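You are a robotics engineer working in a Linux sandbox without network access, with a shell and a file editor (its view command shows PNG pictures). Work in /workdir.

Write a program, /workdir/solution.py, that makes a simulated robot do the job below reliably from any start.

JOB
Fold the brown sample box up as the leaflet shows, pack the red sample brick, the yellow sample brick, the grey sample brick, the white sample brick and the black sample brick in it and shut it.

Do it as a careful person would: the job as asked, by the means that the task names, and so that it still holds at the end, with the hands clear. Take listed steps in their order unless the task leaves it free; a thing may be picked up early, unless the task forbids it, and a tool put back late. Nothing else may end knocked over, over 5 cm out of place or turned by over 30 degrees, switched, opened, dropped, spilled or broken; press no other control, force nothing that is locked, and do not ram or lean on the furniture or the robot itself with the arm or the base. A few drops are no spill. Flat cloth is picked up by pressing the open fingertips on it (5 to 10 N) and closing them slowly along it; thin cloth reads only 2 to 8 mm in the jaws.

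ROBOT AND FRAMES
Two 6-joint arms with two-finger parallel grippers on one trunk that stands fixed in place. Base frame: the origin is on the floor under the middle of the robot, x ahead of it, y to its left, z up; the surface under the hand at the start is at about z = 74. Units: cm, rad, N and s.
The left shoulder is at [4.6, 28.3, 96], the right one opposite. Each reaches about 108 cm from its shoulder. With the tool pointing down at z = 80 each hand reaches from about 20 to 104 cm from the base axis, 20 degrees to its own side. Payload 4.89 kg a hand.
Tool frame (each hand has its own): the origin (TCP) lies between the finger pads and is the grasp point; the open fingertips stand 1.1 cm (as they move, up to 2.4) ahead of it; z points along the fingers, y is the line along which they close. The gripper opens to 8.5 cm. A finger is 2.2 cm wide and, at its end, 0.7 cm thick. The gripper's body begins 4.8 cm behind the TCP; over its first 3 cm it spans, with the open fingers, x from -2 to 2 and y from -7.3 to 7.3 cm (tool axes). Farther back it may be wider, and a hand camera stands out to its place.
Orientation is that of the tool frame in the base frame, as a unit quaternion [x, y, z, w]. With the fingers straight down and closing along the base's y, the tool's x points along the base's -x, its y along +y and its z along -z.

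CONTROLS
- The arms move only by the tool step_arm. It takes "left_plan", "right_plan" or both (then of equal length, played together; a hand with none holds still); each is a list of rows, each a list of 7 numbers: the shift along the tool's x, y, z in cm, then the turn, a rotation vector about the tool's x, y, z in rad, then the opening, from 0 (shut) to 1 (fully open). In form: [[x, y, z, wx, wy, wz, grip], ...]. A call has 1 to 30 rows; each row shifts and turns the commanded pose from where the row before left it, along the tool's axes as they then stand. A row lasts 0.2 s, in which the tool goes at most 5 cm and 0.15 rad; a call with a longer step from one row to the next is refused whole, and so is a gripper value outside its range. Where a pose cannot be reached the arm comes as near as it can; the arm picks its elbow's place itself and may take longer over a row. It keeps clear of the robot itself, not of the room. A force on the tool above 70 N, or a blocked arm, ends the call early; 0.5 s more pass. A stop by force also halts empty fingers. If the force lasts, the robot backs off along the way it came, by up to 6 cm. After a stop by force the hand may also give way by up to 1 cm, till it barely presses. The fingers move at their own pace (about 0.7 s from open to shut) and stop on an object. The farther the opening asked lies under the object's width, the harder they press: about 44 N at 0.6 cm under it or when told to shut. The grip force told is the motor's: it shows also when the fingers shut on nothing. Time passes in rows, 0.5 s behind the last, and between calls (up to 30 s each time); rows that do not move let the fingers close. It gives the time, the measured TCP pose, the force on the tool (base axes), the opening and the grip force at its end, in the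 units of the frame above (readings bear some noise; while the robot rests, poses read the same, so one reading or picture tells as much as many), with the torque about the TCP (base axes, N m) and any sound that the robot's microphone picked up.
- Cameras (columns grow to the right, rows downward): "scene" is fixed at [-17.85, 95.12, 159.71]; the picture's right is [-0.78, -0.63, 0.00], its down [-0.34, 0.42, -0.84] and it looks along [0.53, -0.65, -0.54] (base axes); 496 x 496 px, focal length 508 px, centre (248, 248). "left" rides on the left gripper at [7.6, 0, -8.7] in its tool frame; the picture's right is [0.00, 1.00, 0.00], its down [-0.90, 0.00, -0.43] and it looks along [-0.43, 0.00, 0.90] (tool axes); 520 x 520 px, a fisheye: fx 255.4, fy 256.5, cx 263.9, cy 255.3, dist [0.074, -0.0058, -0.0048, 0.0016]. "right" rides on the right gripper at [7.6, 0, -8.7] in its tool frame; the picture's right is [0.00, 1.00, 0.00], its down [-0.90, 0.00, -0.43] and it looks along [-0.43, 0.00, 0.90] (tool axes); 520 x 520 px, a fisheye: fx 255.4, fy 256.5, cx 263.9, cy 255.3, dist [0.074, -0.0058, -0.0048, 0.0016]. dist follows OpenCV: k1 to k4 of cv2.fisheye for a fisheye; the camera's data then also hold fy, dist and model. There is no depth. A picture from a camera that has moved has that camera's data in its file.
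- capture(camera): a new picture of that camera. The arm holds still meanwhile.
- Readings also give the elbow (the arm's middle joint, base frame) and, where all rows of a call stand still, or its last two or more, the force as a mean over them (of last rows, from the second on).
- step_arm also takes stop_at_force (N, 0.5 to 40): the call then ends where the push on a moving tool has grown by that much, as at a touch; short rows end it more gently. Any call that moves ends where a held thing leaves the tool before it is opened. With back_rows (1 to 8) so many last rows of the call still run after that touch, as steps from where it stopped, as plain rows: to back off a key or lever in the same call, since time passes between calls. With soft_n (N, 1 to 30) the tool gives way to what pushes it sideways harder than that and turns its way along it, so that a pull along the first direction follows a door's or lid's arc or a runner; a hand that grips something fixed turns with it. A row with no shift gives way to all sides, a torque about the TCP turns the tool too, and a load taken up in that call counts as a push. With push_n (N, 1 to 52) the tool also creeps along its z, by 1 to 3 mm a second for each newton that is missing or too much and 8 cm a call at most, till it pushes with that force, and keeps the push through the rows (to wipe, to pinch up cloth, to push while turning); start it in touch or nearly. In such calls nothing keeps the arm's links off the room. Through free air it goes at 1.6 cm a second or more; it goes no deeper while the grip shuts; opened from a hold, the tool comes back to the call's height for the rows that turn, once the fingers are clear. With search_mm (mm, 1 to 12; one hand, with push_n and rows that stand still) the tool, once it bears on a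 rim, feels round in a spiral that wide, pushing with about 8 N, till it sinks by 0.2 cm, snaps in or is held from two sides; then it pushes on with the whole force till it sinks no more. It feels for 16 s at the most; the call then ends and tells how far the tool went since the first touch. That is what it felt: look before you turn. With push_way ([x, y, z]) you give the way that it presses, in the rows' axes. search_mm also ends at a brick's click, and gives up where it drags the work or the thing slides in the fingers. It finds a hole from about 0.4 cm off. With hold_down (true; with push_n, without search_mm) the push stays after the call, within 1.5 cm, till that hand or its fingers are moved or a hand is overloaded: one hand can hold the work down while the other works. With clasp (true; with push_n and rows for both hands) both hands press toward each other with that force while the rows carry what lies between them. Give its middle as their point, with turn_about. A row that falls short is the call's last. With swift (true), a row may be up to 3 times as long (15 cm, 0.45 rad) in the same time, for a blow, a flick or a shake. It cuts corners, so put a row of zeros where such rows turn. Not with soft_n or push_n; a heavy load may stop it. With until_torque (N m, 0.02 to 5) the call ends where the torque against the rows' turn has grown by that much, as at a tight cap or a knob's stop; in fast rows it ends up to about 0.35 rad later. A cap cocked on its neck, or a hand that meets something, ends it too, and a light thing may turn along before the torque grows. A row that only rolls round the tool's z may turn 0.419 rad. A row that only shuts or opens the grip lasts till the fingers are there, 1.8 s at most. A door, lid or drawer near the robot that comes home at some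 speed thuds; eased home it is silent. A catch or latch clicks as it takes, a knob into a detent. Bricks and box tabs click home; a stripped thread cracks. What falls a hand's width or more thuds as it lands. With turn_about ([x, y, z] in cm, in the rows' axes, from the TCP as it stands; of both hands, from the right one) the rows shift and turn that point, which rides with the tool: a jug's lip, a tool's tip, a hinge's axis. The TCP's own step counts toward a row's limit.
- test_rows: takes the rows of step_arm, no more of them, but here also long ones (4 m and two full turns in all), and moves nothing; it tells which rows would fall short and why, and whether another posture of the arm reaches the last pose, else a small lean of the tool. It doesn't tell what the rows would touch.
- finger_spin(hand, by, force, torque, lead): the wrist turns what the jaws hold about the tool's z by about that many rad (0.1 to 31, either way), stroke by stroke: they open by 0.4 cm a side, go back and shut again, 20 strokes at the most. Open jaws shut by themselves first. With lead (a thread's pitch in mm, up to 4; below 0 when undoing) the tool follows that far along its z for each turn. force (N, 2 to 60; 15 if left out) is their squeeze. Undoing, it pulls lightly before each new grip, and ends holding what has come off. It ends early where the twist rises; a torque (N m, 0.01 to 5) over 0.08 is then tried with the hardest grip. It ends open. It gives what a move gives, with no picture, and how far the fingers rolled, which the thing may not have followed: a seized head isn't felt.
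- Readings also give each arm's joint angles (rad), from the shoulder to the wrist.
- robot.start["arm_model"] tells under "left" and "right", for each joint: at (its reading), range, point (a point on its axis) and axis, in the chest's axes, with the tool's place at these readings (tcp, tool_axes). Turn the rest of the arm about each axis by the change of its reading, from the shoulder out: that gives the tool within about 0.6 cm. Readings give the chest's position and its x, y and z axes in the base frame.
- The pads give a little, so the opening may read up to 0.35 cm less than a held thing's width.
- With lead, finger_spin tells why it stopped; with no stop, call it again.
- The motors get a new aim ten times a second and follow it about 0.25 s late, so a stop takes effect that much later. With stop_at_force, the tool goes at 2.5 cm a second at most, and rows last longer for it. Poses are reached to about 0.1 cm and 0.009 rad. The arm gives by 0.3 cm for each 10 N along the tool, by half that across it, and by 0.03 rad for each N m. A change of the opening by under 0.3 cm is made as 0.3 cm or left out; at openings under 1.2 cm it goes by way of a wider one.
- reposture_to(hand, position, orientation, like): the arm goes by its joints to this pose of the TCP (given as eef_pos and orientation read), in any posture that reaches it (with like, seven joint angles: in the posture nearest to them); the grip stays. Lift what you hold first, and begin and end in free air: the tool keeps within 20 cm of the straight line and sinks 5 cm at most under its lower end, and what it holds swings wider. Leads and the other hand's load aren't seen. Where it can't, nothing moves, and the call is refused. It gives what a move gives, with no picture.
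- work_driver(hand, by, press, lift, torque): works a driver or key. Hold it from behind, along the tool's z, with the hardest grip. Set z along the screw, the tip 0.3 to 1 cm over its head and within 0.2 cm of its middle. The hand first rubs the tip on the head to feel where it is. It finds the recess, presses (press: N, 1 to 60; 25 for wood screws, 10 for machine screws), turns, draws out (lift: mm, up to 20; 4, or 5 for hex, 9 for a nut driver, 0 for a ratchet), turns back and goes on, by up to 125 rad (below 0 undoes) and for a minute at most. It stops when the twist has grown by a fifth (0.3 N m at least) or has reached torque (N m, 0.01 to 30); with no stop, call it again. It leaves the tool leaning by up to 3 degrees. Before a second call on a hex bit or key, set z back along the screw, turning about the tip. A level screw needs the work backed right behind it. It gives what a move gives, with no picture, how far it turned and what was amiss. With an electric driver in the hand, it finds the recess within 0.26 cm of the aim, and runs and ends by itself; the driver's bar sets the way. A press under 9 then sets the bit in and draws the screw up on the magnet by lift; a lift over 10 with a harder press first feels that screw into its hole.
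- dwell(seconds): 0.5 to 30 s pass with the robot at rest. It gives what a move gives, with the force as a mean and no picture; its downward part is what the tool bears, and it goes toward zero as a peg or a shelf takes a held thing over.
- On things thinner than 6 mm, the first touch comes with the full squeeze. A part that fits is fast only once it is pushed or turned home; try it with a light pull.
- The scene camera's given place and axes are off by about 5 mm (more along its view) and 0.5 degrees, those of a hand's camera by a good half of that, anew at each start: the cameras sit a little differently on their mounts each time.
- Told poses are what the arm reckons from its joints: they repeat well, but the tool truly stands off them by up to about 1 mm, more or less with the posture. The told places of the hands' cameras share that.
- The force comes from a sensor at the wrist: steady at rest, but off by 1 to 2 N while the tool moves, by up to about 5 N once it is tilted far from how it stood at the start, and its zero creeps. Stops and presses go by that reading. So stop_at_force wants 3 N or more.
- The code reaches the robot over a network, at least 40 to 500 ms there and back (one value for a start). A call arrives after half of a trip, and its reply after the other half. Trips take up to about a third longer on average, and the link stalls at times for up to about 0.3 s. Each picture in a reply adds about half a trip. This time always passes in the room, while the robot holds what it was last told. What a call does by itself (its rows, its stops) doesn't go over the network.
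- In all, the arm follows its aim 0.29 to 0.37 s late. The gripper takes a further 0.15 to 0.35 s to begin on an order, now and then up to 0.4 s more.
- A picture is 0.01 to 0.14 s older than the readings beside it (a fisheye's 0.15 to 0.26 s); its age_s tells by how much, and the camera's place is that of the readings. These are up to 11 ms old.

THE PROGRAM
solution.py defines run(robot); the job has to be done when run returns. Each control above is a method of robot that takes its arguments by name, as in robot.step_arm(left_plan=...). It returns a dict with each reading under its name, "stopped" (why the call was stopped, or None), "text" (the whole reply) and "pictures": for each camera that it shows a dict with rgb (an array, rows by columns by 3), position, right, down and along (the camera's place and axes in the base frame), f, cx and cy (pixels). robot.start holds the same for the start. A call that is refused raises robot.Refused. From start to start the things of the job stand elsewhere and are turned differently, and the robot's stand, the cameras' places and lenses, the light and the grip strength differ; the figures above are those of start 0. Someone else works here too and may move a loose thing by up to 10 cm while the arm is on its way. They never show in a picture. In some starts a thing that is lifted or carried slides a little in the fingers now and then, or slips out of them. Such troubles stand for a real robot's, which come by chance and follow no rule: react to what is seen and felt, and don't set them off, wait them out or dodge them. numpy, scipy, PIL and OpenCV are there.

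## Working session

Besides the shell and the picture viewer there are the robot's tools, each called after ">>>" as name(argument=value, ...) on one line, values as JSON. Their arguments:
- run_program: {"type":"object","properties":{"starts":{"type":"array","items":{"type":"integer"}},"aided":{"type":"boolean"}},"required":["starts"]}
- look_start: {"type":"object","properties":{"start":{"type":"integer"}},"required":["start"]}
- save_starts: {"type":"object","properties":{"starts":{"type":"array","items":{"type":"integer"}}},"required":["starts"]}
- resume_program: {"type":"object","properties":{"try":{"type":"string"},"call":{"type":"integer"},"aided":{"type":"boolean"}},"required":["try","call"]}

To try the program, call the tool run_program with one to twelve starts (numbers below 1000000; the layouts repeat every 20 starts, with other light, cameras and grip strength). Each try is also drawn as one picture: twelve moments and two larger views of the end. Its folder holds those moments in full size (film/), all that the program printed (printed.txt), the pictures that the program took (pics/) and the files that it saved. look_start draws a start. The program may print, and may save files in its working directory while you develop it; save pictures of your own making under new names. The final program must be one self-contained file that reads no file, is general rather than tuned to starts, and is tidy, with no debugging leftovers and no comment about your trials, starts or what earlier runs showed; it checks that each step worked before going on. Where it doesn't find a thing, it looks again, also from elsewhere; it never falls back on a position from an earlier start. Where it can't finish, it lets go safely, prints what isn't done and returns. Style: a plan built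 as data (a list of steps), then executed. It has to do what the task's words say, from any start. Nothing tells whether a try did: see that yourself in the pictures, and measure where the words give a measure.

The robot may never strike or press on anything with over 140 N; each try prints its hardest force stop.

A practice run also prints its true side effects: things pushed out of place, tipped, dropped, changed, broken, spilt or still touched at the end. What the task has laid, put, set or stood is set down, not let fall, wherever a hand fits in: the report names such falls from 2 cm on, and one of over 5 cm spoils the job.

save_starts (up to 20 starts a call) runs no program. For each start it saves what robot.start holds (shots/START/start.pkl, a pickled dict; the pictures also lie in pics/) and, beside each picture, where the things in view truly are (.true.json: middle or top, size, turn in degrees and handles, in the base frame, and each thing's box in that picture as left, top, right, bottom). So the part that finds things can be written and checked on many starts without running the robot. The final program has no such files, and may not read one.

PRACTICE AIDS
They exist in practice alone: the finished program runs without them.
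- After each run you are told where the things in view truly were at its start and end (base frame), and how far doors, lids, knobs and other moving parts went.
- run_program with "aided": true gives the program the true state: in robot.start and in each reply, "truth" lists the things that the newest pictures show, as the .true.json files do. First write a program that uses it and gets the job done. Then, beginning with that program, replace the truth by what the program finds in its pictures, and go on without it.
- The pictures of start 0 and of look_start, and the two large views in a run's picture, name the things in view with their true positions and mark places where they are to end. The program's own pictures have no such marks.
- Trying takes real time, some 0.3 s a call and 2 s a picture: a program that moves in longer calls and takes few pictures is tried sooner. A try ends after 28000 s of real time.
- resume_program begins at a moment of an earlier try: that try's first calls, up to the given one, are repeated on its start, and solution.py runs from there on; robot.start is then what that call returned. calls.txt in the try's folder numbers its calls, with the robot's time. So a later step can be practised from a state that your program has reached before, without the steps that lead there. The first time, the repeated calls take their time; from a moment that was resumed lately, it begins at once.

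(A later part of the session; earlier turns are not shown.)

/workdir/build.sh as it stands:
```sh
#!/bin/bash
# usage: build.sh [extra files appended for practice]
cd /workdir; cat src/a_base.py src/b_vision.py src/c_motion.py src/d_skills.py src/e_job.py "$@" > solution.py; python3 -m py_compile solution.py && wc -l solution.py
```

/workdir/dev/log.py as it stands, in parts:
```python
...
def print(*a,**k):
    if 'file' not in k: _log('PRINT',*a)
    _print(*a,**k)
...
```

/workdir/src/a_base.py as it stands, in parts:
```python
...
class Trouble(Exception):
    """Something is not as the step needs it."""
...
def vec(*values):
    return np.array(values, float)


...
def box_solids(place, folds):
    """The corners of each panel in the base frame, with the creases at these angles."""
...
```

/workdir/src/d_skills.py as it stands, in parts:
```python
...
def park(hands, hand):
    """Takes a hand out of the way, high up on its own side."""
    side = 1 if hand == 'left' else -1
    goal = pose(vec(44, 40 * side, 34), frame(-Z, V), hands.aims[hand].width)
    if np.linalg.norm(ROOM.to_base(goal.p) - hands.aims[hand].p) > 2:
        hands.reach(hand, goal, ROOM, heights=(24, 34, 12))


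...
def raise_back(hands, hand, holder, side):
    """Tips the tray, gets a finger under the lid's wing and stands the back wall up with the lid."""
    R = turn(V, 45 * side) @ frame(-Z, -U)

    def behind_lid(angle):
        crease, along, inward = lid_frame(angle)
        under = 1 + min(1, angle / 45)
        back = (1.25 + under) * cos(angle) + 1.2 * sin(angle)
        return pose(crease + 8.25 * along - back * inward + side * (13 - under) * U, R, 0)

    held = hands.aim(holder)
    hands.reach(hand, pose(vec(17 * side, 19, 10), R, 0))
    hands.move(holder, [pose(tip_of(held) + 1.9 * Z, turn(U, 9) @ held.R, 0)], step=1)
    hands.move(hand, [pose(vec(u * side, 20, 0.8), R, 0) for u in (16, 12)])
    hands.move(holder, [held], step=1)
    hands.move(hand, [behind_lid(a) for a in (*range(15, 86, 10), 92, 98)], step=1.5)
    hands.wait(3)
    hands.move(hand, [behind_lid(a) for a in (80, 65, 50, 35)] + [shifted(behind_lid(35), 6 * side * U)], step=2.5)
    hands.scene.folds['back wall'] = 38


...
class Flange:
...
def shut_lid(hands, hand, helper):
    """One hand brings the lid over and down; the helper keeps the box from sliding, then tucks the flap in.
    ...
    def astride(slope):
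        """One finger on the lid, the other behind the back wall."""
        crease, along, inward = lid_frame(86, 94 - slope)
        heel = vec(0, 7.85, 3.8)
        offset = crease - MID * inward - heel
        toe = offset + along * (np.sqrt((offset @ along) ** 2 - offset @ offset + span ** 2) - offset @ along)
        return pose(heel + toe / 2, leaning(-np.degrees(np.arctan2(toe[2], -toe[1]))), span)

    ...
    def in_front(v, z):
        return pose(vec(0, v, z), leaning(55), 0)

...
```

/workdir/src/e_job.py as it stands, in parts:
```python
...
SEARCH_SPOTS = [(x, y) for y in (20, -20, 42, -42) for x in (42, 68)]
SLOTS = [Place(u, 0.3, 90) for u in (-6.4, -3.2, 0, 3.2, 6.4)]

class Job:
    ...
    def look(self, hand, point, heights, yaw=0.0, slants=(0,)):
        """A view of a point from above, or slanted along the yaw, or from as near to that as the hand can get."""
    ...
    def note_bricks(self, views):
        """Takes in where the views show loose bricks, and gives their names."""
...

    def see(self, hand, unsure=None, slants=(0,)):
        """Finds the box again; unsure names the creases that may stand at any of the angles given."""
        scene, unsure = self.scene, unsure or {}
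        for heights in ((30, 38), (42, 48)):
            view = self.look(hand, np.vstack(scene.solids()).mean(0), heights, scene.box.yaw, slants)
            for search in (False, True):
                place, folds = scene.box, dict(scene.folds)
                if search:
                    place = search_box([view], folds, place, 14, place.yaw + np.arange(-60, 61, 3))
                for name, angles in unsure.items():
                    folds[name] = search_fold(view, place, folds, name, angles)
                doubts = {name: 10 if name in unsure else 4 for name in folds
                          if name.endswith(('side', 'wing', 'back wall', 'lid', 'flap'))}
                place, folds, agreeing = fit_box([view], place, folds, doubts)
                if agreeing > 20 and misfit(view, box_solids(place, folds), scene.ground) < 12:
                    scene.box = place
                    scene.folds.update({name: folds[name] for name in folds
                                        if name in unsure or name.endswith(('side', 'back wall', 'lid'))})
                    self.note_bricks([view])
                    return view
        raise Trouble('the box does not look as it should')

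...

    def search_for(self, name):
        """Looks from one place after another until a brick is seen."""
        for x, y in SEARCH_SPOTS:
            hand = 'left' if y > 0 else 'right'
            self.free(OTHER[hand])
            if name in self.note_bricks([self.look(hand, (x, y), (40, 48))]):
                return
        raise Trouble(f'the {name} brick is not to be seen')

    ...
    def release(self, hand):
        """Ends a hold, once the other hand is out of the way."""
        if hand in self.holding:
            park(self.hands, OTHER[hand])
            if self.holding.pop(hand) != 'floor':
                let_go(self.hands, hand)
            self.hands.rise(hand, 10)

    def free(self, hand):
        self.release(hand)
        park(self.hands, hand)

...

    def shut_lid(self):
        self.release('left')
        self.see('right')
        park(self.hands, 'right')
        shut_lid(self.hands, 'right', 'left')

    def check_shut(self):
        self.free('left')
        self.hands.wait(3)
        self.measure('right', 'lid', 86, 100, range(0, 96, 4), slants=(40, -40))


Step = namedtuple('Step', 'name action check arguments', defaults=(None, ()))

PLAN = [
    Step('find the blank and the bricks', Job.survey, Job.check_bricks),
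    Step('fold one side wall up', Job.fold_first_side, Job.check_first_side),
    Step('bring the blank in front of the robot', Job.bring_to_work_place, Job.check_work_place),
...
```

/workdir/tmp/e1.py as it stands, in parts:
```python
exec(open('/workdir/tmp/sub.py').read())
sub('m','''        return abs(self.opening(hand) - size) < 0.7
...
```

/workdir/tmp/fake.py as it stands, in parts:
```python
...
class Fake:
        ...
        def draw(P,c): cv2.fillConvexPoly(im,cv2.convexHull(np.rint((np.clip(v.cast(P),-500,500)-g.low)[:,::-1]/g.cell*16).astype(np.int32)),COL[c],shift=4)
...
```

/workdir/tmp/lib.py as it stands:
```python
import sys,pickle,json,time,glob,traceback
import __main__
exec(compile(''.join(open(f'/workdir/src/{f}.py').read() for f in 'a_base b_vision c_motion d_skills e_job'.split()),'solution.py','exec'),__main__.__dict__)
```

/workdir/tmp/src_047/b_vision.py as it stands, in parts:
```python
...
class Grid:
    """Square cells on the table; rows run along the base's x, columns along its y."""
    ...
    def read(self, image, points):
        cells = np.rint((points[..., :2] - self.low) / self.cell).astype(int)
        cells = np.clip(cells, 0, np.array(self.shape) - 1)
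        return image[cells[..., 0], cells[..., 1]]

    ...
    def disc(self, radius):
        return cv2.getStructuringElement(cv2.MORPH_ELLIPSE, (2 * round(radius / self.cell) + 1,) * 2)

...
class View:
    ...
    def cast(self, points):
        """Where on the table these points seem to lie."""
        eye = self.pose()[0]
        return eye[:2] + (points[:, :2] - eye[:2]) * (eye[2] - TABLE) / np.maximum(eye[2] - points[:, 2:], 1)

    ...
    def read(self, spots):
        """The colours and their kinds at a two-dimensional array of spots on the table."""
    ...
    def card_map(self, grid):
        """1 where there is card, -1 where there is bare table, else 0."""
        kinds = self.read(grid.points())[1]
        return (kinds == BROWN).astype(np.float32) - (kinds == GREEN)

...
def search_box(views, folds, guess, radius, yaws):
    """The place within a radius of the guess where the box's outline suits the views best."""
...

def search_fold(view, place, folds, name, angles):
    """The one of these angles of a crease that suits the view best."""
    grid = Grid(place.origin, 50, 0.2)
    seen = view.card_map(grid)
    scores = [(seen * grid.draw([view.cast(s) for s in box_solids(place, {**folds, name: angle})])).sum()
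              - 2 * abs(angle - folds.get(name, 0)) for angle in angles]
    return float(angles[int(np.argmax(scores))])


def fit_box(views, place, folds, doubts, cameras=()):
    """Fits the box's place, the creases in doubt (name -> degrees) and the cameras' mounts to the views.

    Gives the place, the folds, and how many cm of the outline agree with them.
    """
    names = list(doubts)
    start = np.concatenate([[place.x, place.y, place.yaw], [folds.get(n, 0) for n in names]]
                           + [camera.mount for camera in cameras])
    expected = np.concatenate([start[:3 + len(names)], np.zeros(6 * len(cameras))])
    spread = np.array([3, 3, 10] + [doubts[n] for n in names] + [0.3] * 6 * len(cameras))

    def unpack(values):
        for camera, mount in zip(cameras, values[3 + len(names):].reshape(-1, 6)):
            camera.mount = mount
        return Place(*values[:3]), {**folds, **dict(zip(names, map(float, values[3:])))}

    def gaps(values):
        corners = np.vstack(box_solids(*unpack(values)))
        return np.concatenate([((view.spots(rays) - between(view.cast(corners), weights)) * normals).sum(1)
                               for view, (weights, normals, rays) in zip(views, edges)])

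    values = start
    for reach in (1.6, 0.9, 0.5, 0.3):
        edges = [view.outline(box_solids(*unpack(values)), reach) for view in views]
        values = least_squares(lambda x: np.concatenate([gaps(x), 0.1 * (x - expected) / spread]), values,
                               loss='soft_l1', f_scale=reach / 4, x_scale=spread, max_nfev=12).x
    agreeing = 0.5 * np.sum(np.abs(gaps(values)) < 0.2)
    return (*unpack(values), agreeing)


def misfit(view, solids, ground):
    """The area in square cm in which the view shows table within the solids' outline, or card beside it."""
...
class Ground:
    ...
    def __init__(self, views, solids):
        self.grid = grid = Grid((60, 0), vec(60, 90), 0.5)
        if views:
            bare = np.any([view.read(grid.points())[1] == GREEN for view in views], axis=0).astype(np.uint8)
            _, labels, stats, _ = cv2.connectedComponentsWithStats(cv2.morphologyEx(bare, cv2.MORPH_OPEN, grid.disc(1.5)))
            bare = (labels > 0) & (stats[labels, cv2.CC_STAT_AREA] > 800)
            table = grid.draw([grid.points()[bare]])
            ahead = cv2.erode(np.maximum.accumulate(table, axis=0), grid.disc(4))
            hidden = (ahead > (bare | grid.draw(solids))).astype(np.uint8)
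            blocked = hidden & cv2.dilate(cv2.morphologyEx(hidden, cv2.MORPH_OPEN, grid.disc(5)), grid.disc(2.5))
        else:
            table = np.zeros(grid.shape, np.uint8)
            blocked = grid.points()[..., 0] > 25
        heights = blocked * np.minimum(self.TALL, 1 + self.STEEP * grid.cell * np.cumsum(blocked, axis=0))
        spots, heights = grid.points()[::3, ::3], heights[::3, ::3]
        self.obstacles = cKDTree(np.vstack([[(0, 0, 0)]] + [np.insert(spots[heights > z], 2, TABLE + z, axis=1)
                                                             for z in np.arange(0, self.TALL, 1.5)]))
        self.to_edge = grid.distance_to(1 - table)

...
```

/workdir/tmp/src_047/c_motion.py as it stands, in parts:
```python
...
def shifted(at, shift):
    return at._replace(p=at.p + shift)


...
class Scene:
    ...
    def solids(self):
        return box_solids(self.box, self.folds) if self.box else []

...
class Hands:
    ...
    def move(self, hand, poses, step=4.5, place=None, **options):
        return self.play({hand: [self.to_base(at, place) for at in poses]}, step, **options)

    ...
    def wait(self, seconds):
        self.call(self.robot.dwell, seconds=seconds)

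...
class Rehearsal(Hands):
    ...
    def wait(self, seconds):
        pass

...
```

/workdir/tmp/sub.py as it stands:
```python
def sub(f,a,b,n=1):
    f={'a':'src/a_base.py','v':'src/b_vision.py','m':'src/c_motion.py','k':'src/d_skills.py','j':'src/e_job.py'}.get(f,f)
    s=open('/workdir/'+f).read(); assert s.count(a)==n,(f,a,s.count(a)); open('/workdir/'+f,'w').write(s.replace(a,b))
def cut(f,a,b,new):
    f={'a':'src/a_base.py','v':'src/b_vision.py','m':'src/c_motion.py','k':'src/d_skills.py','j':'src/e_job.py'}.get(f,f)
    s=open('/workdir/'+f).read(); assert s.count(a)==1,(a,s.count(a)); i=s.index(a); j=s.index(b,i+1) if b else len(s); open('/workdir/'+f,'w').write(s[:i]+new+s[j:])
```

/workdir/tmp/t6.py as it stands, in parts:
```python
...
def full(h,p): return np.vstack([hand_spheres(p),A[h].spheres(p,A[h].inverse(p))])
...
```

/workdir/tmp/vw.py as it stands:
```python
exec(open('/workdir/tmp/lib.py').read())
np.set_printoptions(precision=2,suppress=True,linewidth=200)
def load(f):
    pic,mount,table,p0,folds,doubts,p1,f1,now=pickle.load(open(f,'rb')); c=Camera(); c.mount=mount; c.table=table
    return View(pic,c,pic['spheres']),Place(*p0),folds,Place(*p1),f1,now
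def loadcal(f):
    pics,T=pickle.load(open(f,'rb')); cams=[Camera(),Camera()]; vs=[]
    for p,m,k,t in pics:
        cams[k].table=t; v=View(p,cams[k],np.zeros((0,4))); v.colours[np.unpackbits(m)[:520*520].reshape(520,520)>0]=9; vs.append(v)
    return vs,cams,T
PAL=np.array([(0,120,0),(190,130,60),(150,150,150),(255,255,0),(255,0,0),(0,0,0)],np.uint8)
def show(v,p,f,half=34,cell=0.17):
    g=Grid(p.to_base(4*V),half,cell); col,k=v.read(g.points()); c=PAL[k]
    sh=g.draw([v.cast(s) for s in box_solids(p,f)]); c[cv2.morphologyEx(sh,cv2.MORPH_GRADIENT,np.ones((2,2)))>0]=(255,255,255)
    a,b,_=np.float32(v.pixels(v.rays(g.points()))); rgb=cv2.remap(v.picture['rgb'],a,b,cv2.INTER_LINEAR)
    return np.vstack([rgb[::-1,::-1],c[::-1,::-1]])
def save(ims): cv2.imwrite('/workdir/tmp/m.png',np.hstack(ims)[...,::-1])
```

View /workdir/tmp/m.png

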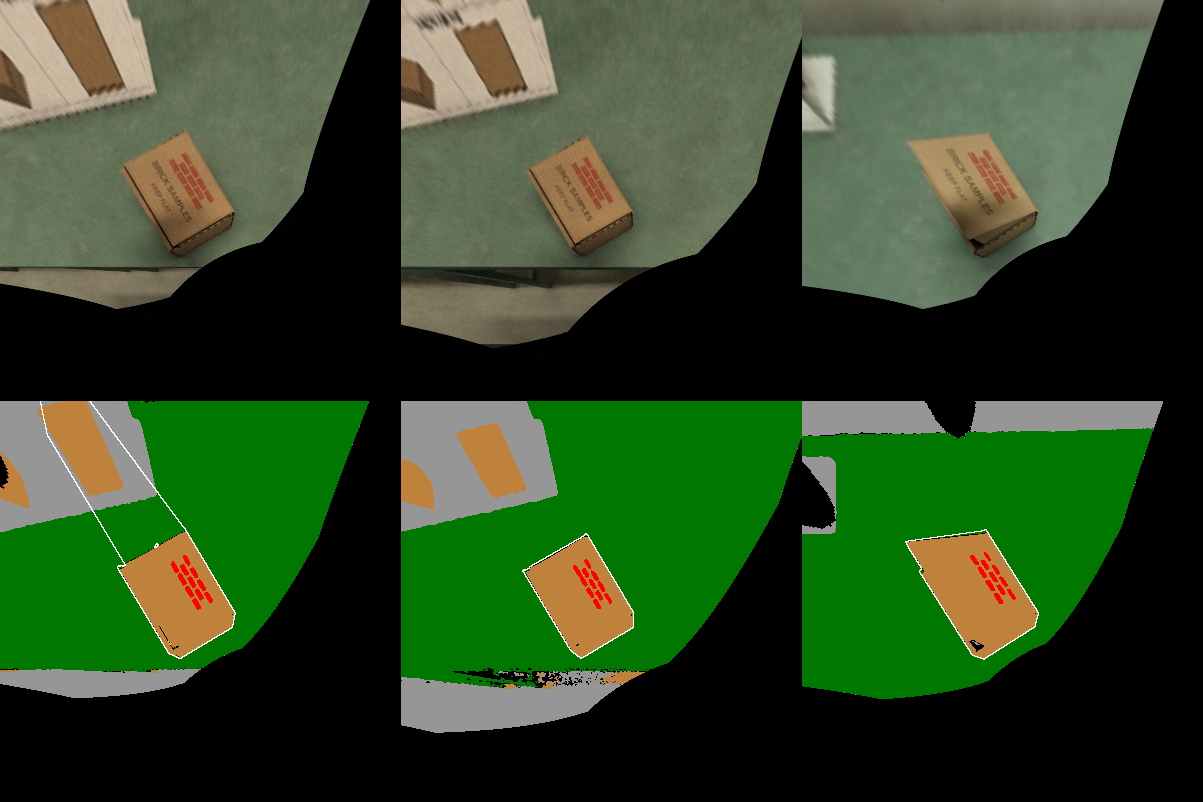

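```bash
cd /workdir && export OMP_NUM_THREADS=1; python3 - <<'E'
exec(open('/workdir/tmp/sub.py').read())
cut('v',"def search_fold(","def fit_box(",'''def search_folds(view, place, folds, choices):
    """The one of these choices (each: crease -> angle) that suits the view best."""
    def score(choice):
        shape = grid.draw([view.cast(corners) for corners in box_solids(place, {**folds, **choice})])
        return (seen * shape).sum() - 2 * sum(abs(angle - folds.get(name, 0)) for name, angle in choice.items())

    grid = Grid(place.origin, 50, 0.2)
    seen = view.card_map(grid)
    return max(choices, key=score)


''')
cut('j',"    def see(self","    def search_for(",'''    def see(self, hand, unsure=None, slants=(0,)):
        """Finds the box again; unsure names the creases that may stand at any of the angles given."""
        scene, unsure = self.scene, unsure or {}
        choices = [dict(zip(unsure, angles)) for angles in itertools.product(*unsure.values())]
        doubts = {name: 10 if name in unsure else 4 for name in (*scene.folds, *unsure)
                  if name.endswith(('side', 'wing', 'back wall', 'lid', 'flap'))}
        for heights in ((30, 38), (42, 48)):
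            view = self.look(hand, np.vstack(scene.solids()).mean(0), heights, scene.box.yaw, slants)
            for search in (False, True):
                place = scene.box
                if search:
                    place = search_box([view], scene.folds, place, 14, place.yaw + np.arange(-60, 61, 3))
                rough = search_folds(view, place, scene.folds, choices)
                place, folds, agreeing = fit_box([view], place, {**scene.folds, **rough}, doubts)
                if not fits(view, place, folds):
                    folds.update(rough)
                if agreeing > 20 and fits(view, place, folds):
                    pass
''')
cut('j',"                if not fits(view, place, folds):","    def search_for(",'''                folds.update(search_folds(view, place, folds, [rough, {name: folds[name] for name in rough}]))
                if agreeing > 20 and misfit(view, box_solids(place, folds), scene.ground) < 12:
                    scene.box = place
                    scene.folds.update({name: folds[name] for name in folds
                                        if name in unsure or name.endswith(('side', 'back wall', 'lid'))})
                    self.note_bricks([view])
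                    return view
        raise Trouble('the box does not look as it should')

    def measure(self, hand, name, low, high, angles=range(0, 121, 5)):
        self.see(hand, {name: angles})
        if not low <= self.scene.folds[name] <= high:
            raise Trouble(f'the {name} stands at {self.scene.folds[name]:.0f} degrees')

''')
cut('j',"    def shut_lid(self):","Step = namedtuple",'''    def shut_lid(self):
        self.release('left')
        self.see('right', LID_ANGLES if 'lid' in self.scene.folds else None)
        self.scene.folds.setdefault('lid', 0)
        park(self.hands, 'right')
        shut_lid(self.hands, 'right', 'left')

    def check_shut(self):
        self.free('left')
        self.hands.wait(3)
        self.see('right', LID_ANGLES, slants=(40, -40))
        slope = 180 - self.scene.folds['back wall'] - self.scene.folds['lid']
        if slope > 4:
            raise Trouble(f'the lid stands open by {slope:.0f} degrees')


''')
sub('j',"SLOTS = [","LID_ANGLES = {'back wall': range(31, 88, 8), 'lid': range(0, 95, 2)}\nSLOTS = [")
sub('k',"""    hands.wait(3)
    hands.move(hand, [shifted(astride(3), lift * Z + 0.3 * min(lift, 2) * V) for lift in (0.3, 0.7, 1.5, 3, 8)], step=1.5)
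""","""    hands.move(helper, [in_front(-10, 8), in_front(-4.5, 8)])
    hands.move(helper, [in_front(-4.5, 5.4)], stop_at_force=15)
    hands.wait(3)
    hands.move(helper, [in_front(-5.5, 8), in_front(-10, 9)], step=1.5)
    hands.move(hand, [shifted(astride(3), vec(0, 0.3 * min(lift, 2), lift)) for lift in (0.3, 0.7, 1.5, 3, 8)], 1.5)
""")
E
python3 - <<'E'
exec(open('/workdir/tmp/vw.py').read())
class GR:
    def inside(s,p): return np.full(p.shape[:-1],9.)
import collections
out=collections.defaultdict(list)
for f in sorted(glob.glob('/workdir/runs/04[6-7]_*/fit_*.pkl')):
    d=pickle.load(open(f,'rb')); doubts=d[5]
    un=[n for n,x in doubts.items() if x==10]
    if not un: continue
    v,p0,f0,p1,f1,now=load(f); n=un[0]
    t=lambda n: now.get('brown sample box '+{'left wing':'left lid wing','right wing':'right lid wing','flap':'lid flap'}.get(n,n),{}).get('now',np.nan)
    if n=='lid':
        t0=time.time(); f0=dict(f0,lid=91); ch=[dict(zip(LID_ANGLES,a)) for a in itertools.product(*LID_ANGLES.values())]; rough=search_folds(v,p0,f0,ch)
        p,ff,ag=fit_box([v],p0,{**f0,**rough},dict(doubts,**{'back wall':10})); b=search_folds(v,p,ff,[rough,{k:ff[k] for k in rough}])
        print(f[14:],f"true Bw {t('back wall'):.0f} lid {t('lid'):.1f} |",rough,f"fit Bw {ff['back wall']:.0f} lid {ff['lid']:.0f} -> slope {180-sum(b.values()):.1f}  {time.time()-t0:.1f}s")
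    else:
        b=search_folds(v,p1,f1,[{n:f0[n]},{n:f1[n]}])[n]; out[n].append(f'{t(n):.0f}/{f1[n]:.0f}'+(f'>{b:.0f}' if b!=f1[n] else ''))
for k,v in out.items(): print(k,' '.join(v))
E
```

```text
046_start0/fit_600.pkl true Bw nan lid 91.2 | {'back wall': 87, 'lid': 94} fit Bw 90 lid 91 -> slope -0.8  0.6s
046_start1/fit_582.pkl true Bw nan lid 90.4 | {'back wall': 87, 'lid': 92} fit Bw 90 lid 91 -> slope -0.6  0.6s
046_start10/fit_637.pkl true Bw nan lid 90.7 | {'back wall': 87, 'lid': 92} fit Bw 89 lid 91 -> slope 0.8  0.7s
046_start14/fit_565.pkl true Bw nan lid 90.9 | {'back wall': 87, 'lid': 34} fit Bw 91 lid 35 -> slope 59.0  0.7s
046_start14/fit_569.pkl true Bw nan lid 90.9 | {'back wall': 87, 'lid': 92} fit Bw 87 lid 92 -> slope 0.9  0.6s
046_start15/fit_583.pkl true Bw nan lid 91.6 | {'back wall': 87, 'lid': 92} fit Bw 89 lid 91 -> slope -0.1  0.6s
046_start2/fit_522.pkl true Bw nan lid 90.6 | {'back wall': 87, 'lid': 92} fit Bw 89 lid 91 -> slope 0.5  0.6s
046_start4/fit_536.pkl true Bw nan lid 78.6 | {'back wall': 87, 'lid': 78} fit Bw 88 lid 78 -> slope 13.9  0.6s
046_start4/fit_569.pkl true Bw nan lid 91.1 | {'back wall': 87, 'lid': 94} fit Bw 89 lid 92 -> slope -0.4  0.6s
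047_start13/fit_789.pkl true Bw 87 lid 91.8 | {'back wall': 87, 'lid': 92} fit Bw 88 lid 92 -> slope -0.3  0.6s
047_start16/fit_743.pkl true Bw 87 lid 89.4 | {'back wall': 87, 'lid': 90} fit Bw 89 lid 88 -> slope 2.8  0.7s
047_start16/fit_747.pkl true Bw 87 lid 89.4 | {'back wall': 87, 'lid': 90} fit Bw 87 lid 58 -> slope 3.0  0.7s
047_start16/fit_779.pkl true Bw 87 lid 90.6 | {'back wall': 87, 'lid': 92} fit Bw 90 lid 92 -> slope -1.5  0.6s
047_start18/fit_743.pkl true Bw 88 lid 91.5 | {'back wall': 87, 'lid': 94} fit Bw 90 lid 90 -> slope -0.0  0.6s
047_start19/fit_749.pkl true Bw 87 lid 90.9 | {'back wall': 87, 'lid': 92} fit Bw 89 lid 91 -> slope -0.5  0.7s
047_start5/fit_790.pkl true Bw 87 lid 90.7 | {'back wall': 87, 'lid': 92} fit Bw 88 lid 91 -> slope 0.8  0.6s
047_start6/fit_797.pkl true Bw 87 lid 92.2 | {'back wall': 87, 'lid': 94} fit Bw 88 lid 92 -> slope -0.3  0.6s
047_start8/fit_773.pkl true Bw 87 lid 90.9 | {'back wall': 87, 'lid': 92} fit Bw 88 lid 93 -> slope -0.7  0.7s
047_start9/fit_797.pkl true Bw 87 lid 90.9 | {'back wall': 87, 'lid': 92} fit Bw 89 lid 91 -> slope 0.3  0.6s
right side nan/0>0 82/84 nan/-1 nan/-1 83/84>85 nan/1>0 82/84 nan/1>0 85/87 nan/-1 83/84>85 nan/-1 82/84 nan/-0>0 82/84 nan/3>0 83/84>85 nan/1 82/84 nan/-0 83/84 nan/0>0 83/84 nan/1>0 83/84>85 nan/-1 83/84 nan/0 82/84 nan/-0 83/84 nan/1>0 82/83 nan/0>0 83/85>85
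left side nan/-1 84/84>85 nan/-1 84/84 nan/0 83/84 nan/-1 82/84 nan/-1 83/85>85 nan/-0 84/84>85 nan/0>0 84/84>85 nan/-2 84/83 nan/-1 85/85>85 nan/0>0 84/84>85 nan/-1 83/84>85 nan/-0 83/85 nan/-0 84/84>85 nan/1>0 83/84 nan/0 84/84>85 nan/1>0 85/85>85 nan/-0 83/84
back wall 37/39>36 37/37 37/38 37/37>36 37/37>36 37/38 37/38 37/38>36 37/37>36 37/38>36 37/38>36 37/37>36 37/38>36 37/37>36 36/36 36/38 38/37>36
left wing nan/95 nan/94 nan/93 nan/92 nan/91 nan/94 nan/91 89/90 91/93 92/93 90/92 90/92 90/92 88/89 90/92
right wing nan/92 nan/89 nan/94 nan/89 nan/91 nan/91 nan/90 nan/92 nan/89 nan/92 nan/92 nan/90 nan/92 nan/93 nan/91
flap nan/57 nan/56 nan/57 nan/56 nan/62 nan/57 nan/58 nan/61 nan/61 nan/59 nan/63 nan/60 nan/58 nan/62 nan/57
```

```bash
cd /workdir && export OMP_NUM_THREADS=1; (python3 tmp/fake.py 0 1 2 3 4 5 6 7 8 9 > tmp/p1.txt 2>&1 &); python3 tmp/fake.py 10 11 12 13 14 15 16 17 18 19 > tmp/p2.txt 2>&1; sleep 20; cat tmp/p1.txt tmp/p2.txt; ./build.sh; awk 'length>120{print FILENAME":"FNR": "length}' src/*.py; python3 -m pyflakes solution.py 2>&1 | head
```

```text
0 ok (1, 'left', 0, 40, 1) (51,-2,-90) (55,0,-180) (47,-11,-150) aside 2/0 leaf 4.5 sim 985s calls 503 pics 57 cpu 32
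1 ok (1, 'right', 0, 0, 1) (51,2,-90) (55,0,-180) (47,-11,-150) aside 4/0 leaf 4.9 sim 1063s calls 536 pics 60 cpu 39
2 ok (1, 'left', 0, 0, -1) (51,2,-90) (55,0,-180) (53,-11,-150) aside 1/0 leaf 4.1 sim 973s calls 489 pics 56 cpu 31
3 ok (1, 'left', 0, 0, -1) (51,-10,-90) (55,0,-180) (47,-11,-150) aside 3/0 leaf 4.5 sim 1008s calls 515 pics 58 cpu 32
4 ok (1, 'left', 0, 0, -1) (51,2,-90) (55,0,-180) (47,-11,-150) aside 2/0 leaf 7.9 sim 1001s calls 507 pics 57 cpu 33
5 ok (1, 'left', 0, 0, 1) (51,-2,-90) (55,0,180) (47,-11,-150) aside 3/0 leaf 3.8 sim 1047s calls 521 pics 58 cpu 33
6 ok (1, 'left', 0, 0, 1) (51,2,-90) (55,0,-180) (47,-11,-150) aside 2/0 leaf 11.8 sim 1009s calls 505 pics 57 cpu 32
7 ok (-1, 'right', 0, 40, 1) (51,-30,-114) (51,-6,180) (47,-11,-150) aside 3/0 leaf 2.7 sim 1046s calls 530 pics 58 cpu 52
8 ok (1, 'left', 0, 0, 1) (51,-2,-90) (55,0,-180) (47,-11,-150) aside 3/0 leaf 8.9 sim 1010s calls 517 pics 58 cpu 32
9 ok (1, 'left', 0, 0, -1) (51,-6,-90) (55,0,-180) (47,-11,-150) aside 2/0 leaf 5.2 sim 992s calls 501 pics 57 cpu 32
10 ok (1, 'left', 0, 0, 1) (51,2,-90) (55,0,-180) (47,-11,-150) aside 4/0 leaf 7.0 sim 1051s calls 534 pics 59 cpu 34
11 ok (1, 'left', 0, 0, -1) (51,-6,-90) (55,0,-180) (47,-11,-150) aside 3/0 leaf 4.8 sim 1050s calls 535 pics 59 cpu 38
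12 ok (-1, 'right', 0, 0, 1) (51,-2,-90) (55,0,-180) (47,-11,-150) aside 0/0 leaf 4.9 sim 950s calls 474 pics 55 cpu 32
13 ok (1, 'left', 0, 0, 1) (51,2,-90) (55,0,180) (47,-11,-150) aside 2/0 leaf 7.2 sim 992s calls 504 pics 57 cpu 32
14 ok (-1, 'left', 0, 0, 1) (55,-22,-90) (55,0,-180) (47,-11,-150) aside 2/0 leaf 10.9 sim 997s calls 501 pics 57 cpu 34
15 ok (1, 'right', 0, 0, 1) (51,-6,-90) (55,0,-180) (47,-11,-150) aside 5/0 leaf 6.6 sim 1071s calls 544 pics 60 cpu 33
16 ok (1, 'left', 0, 0, 1) (51,-6,-90) (55,0,-180) (47,-11,-150) aside 2/0 leaf 7.2 sim 1000s calls 503 pics 57 cpu 33
17 ok (-1, 'left', 0, 40, 1) (51,-2,-90) (55,0,-180) (47,-11,-150) aside 3/0 leaf 9.2 sim 1036s calls 525 pics 58 cpu 40
18 ok (-1, 'left', 0, 0, 1) (51,-2,-90) (55,0,-180) (47,-11,-150) aside 3/0 leaf 3.8 sim 1056s calls 528 pics 58 cpu 36
19 ok (1, 'left', 0, 0, 1) (51,2,-90) (55,0,-180) (47,-11,-150) aside 3/0 leaf 8.5 sim 1015s calls 517 pics 58 cpu 31
1835 solution.py
src/b_vision.py:281: 122
python3.13: No module named pyflakes
```

```bash
cd /workdir && python3 - <<'E'
exec(open('/workdir/tmp/sub.py').read())
sub('v',"""            _, labels, stats, _ = cv2.connectedComponentsWithStats(cv2.morphologyEx(bare, cv2.MORPH_OPEN, grid.disc(1.5)))
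""","""            bare = cv2.morphologyEx(bare, cv2.MORPH_OPEN, grid.disc(1.5))
            _, labels, stats, _ = cv2.connectedComponentsWithStats(bare)
""")
E
./build.sh dev/log.py
```

```text
1913 solution.py
```

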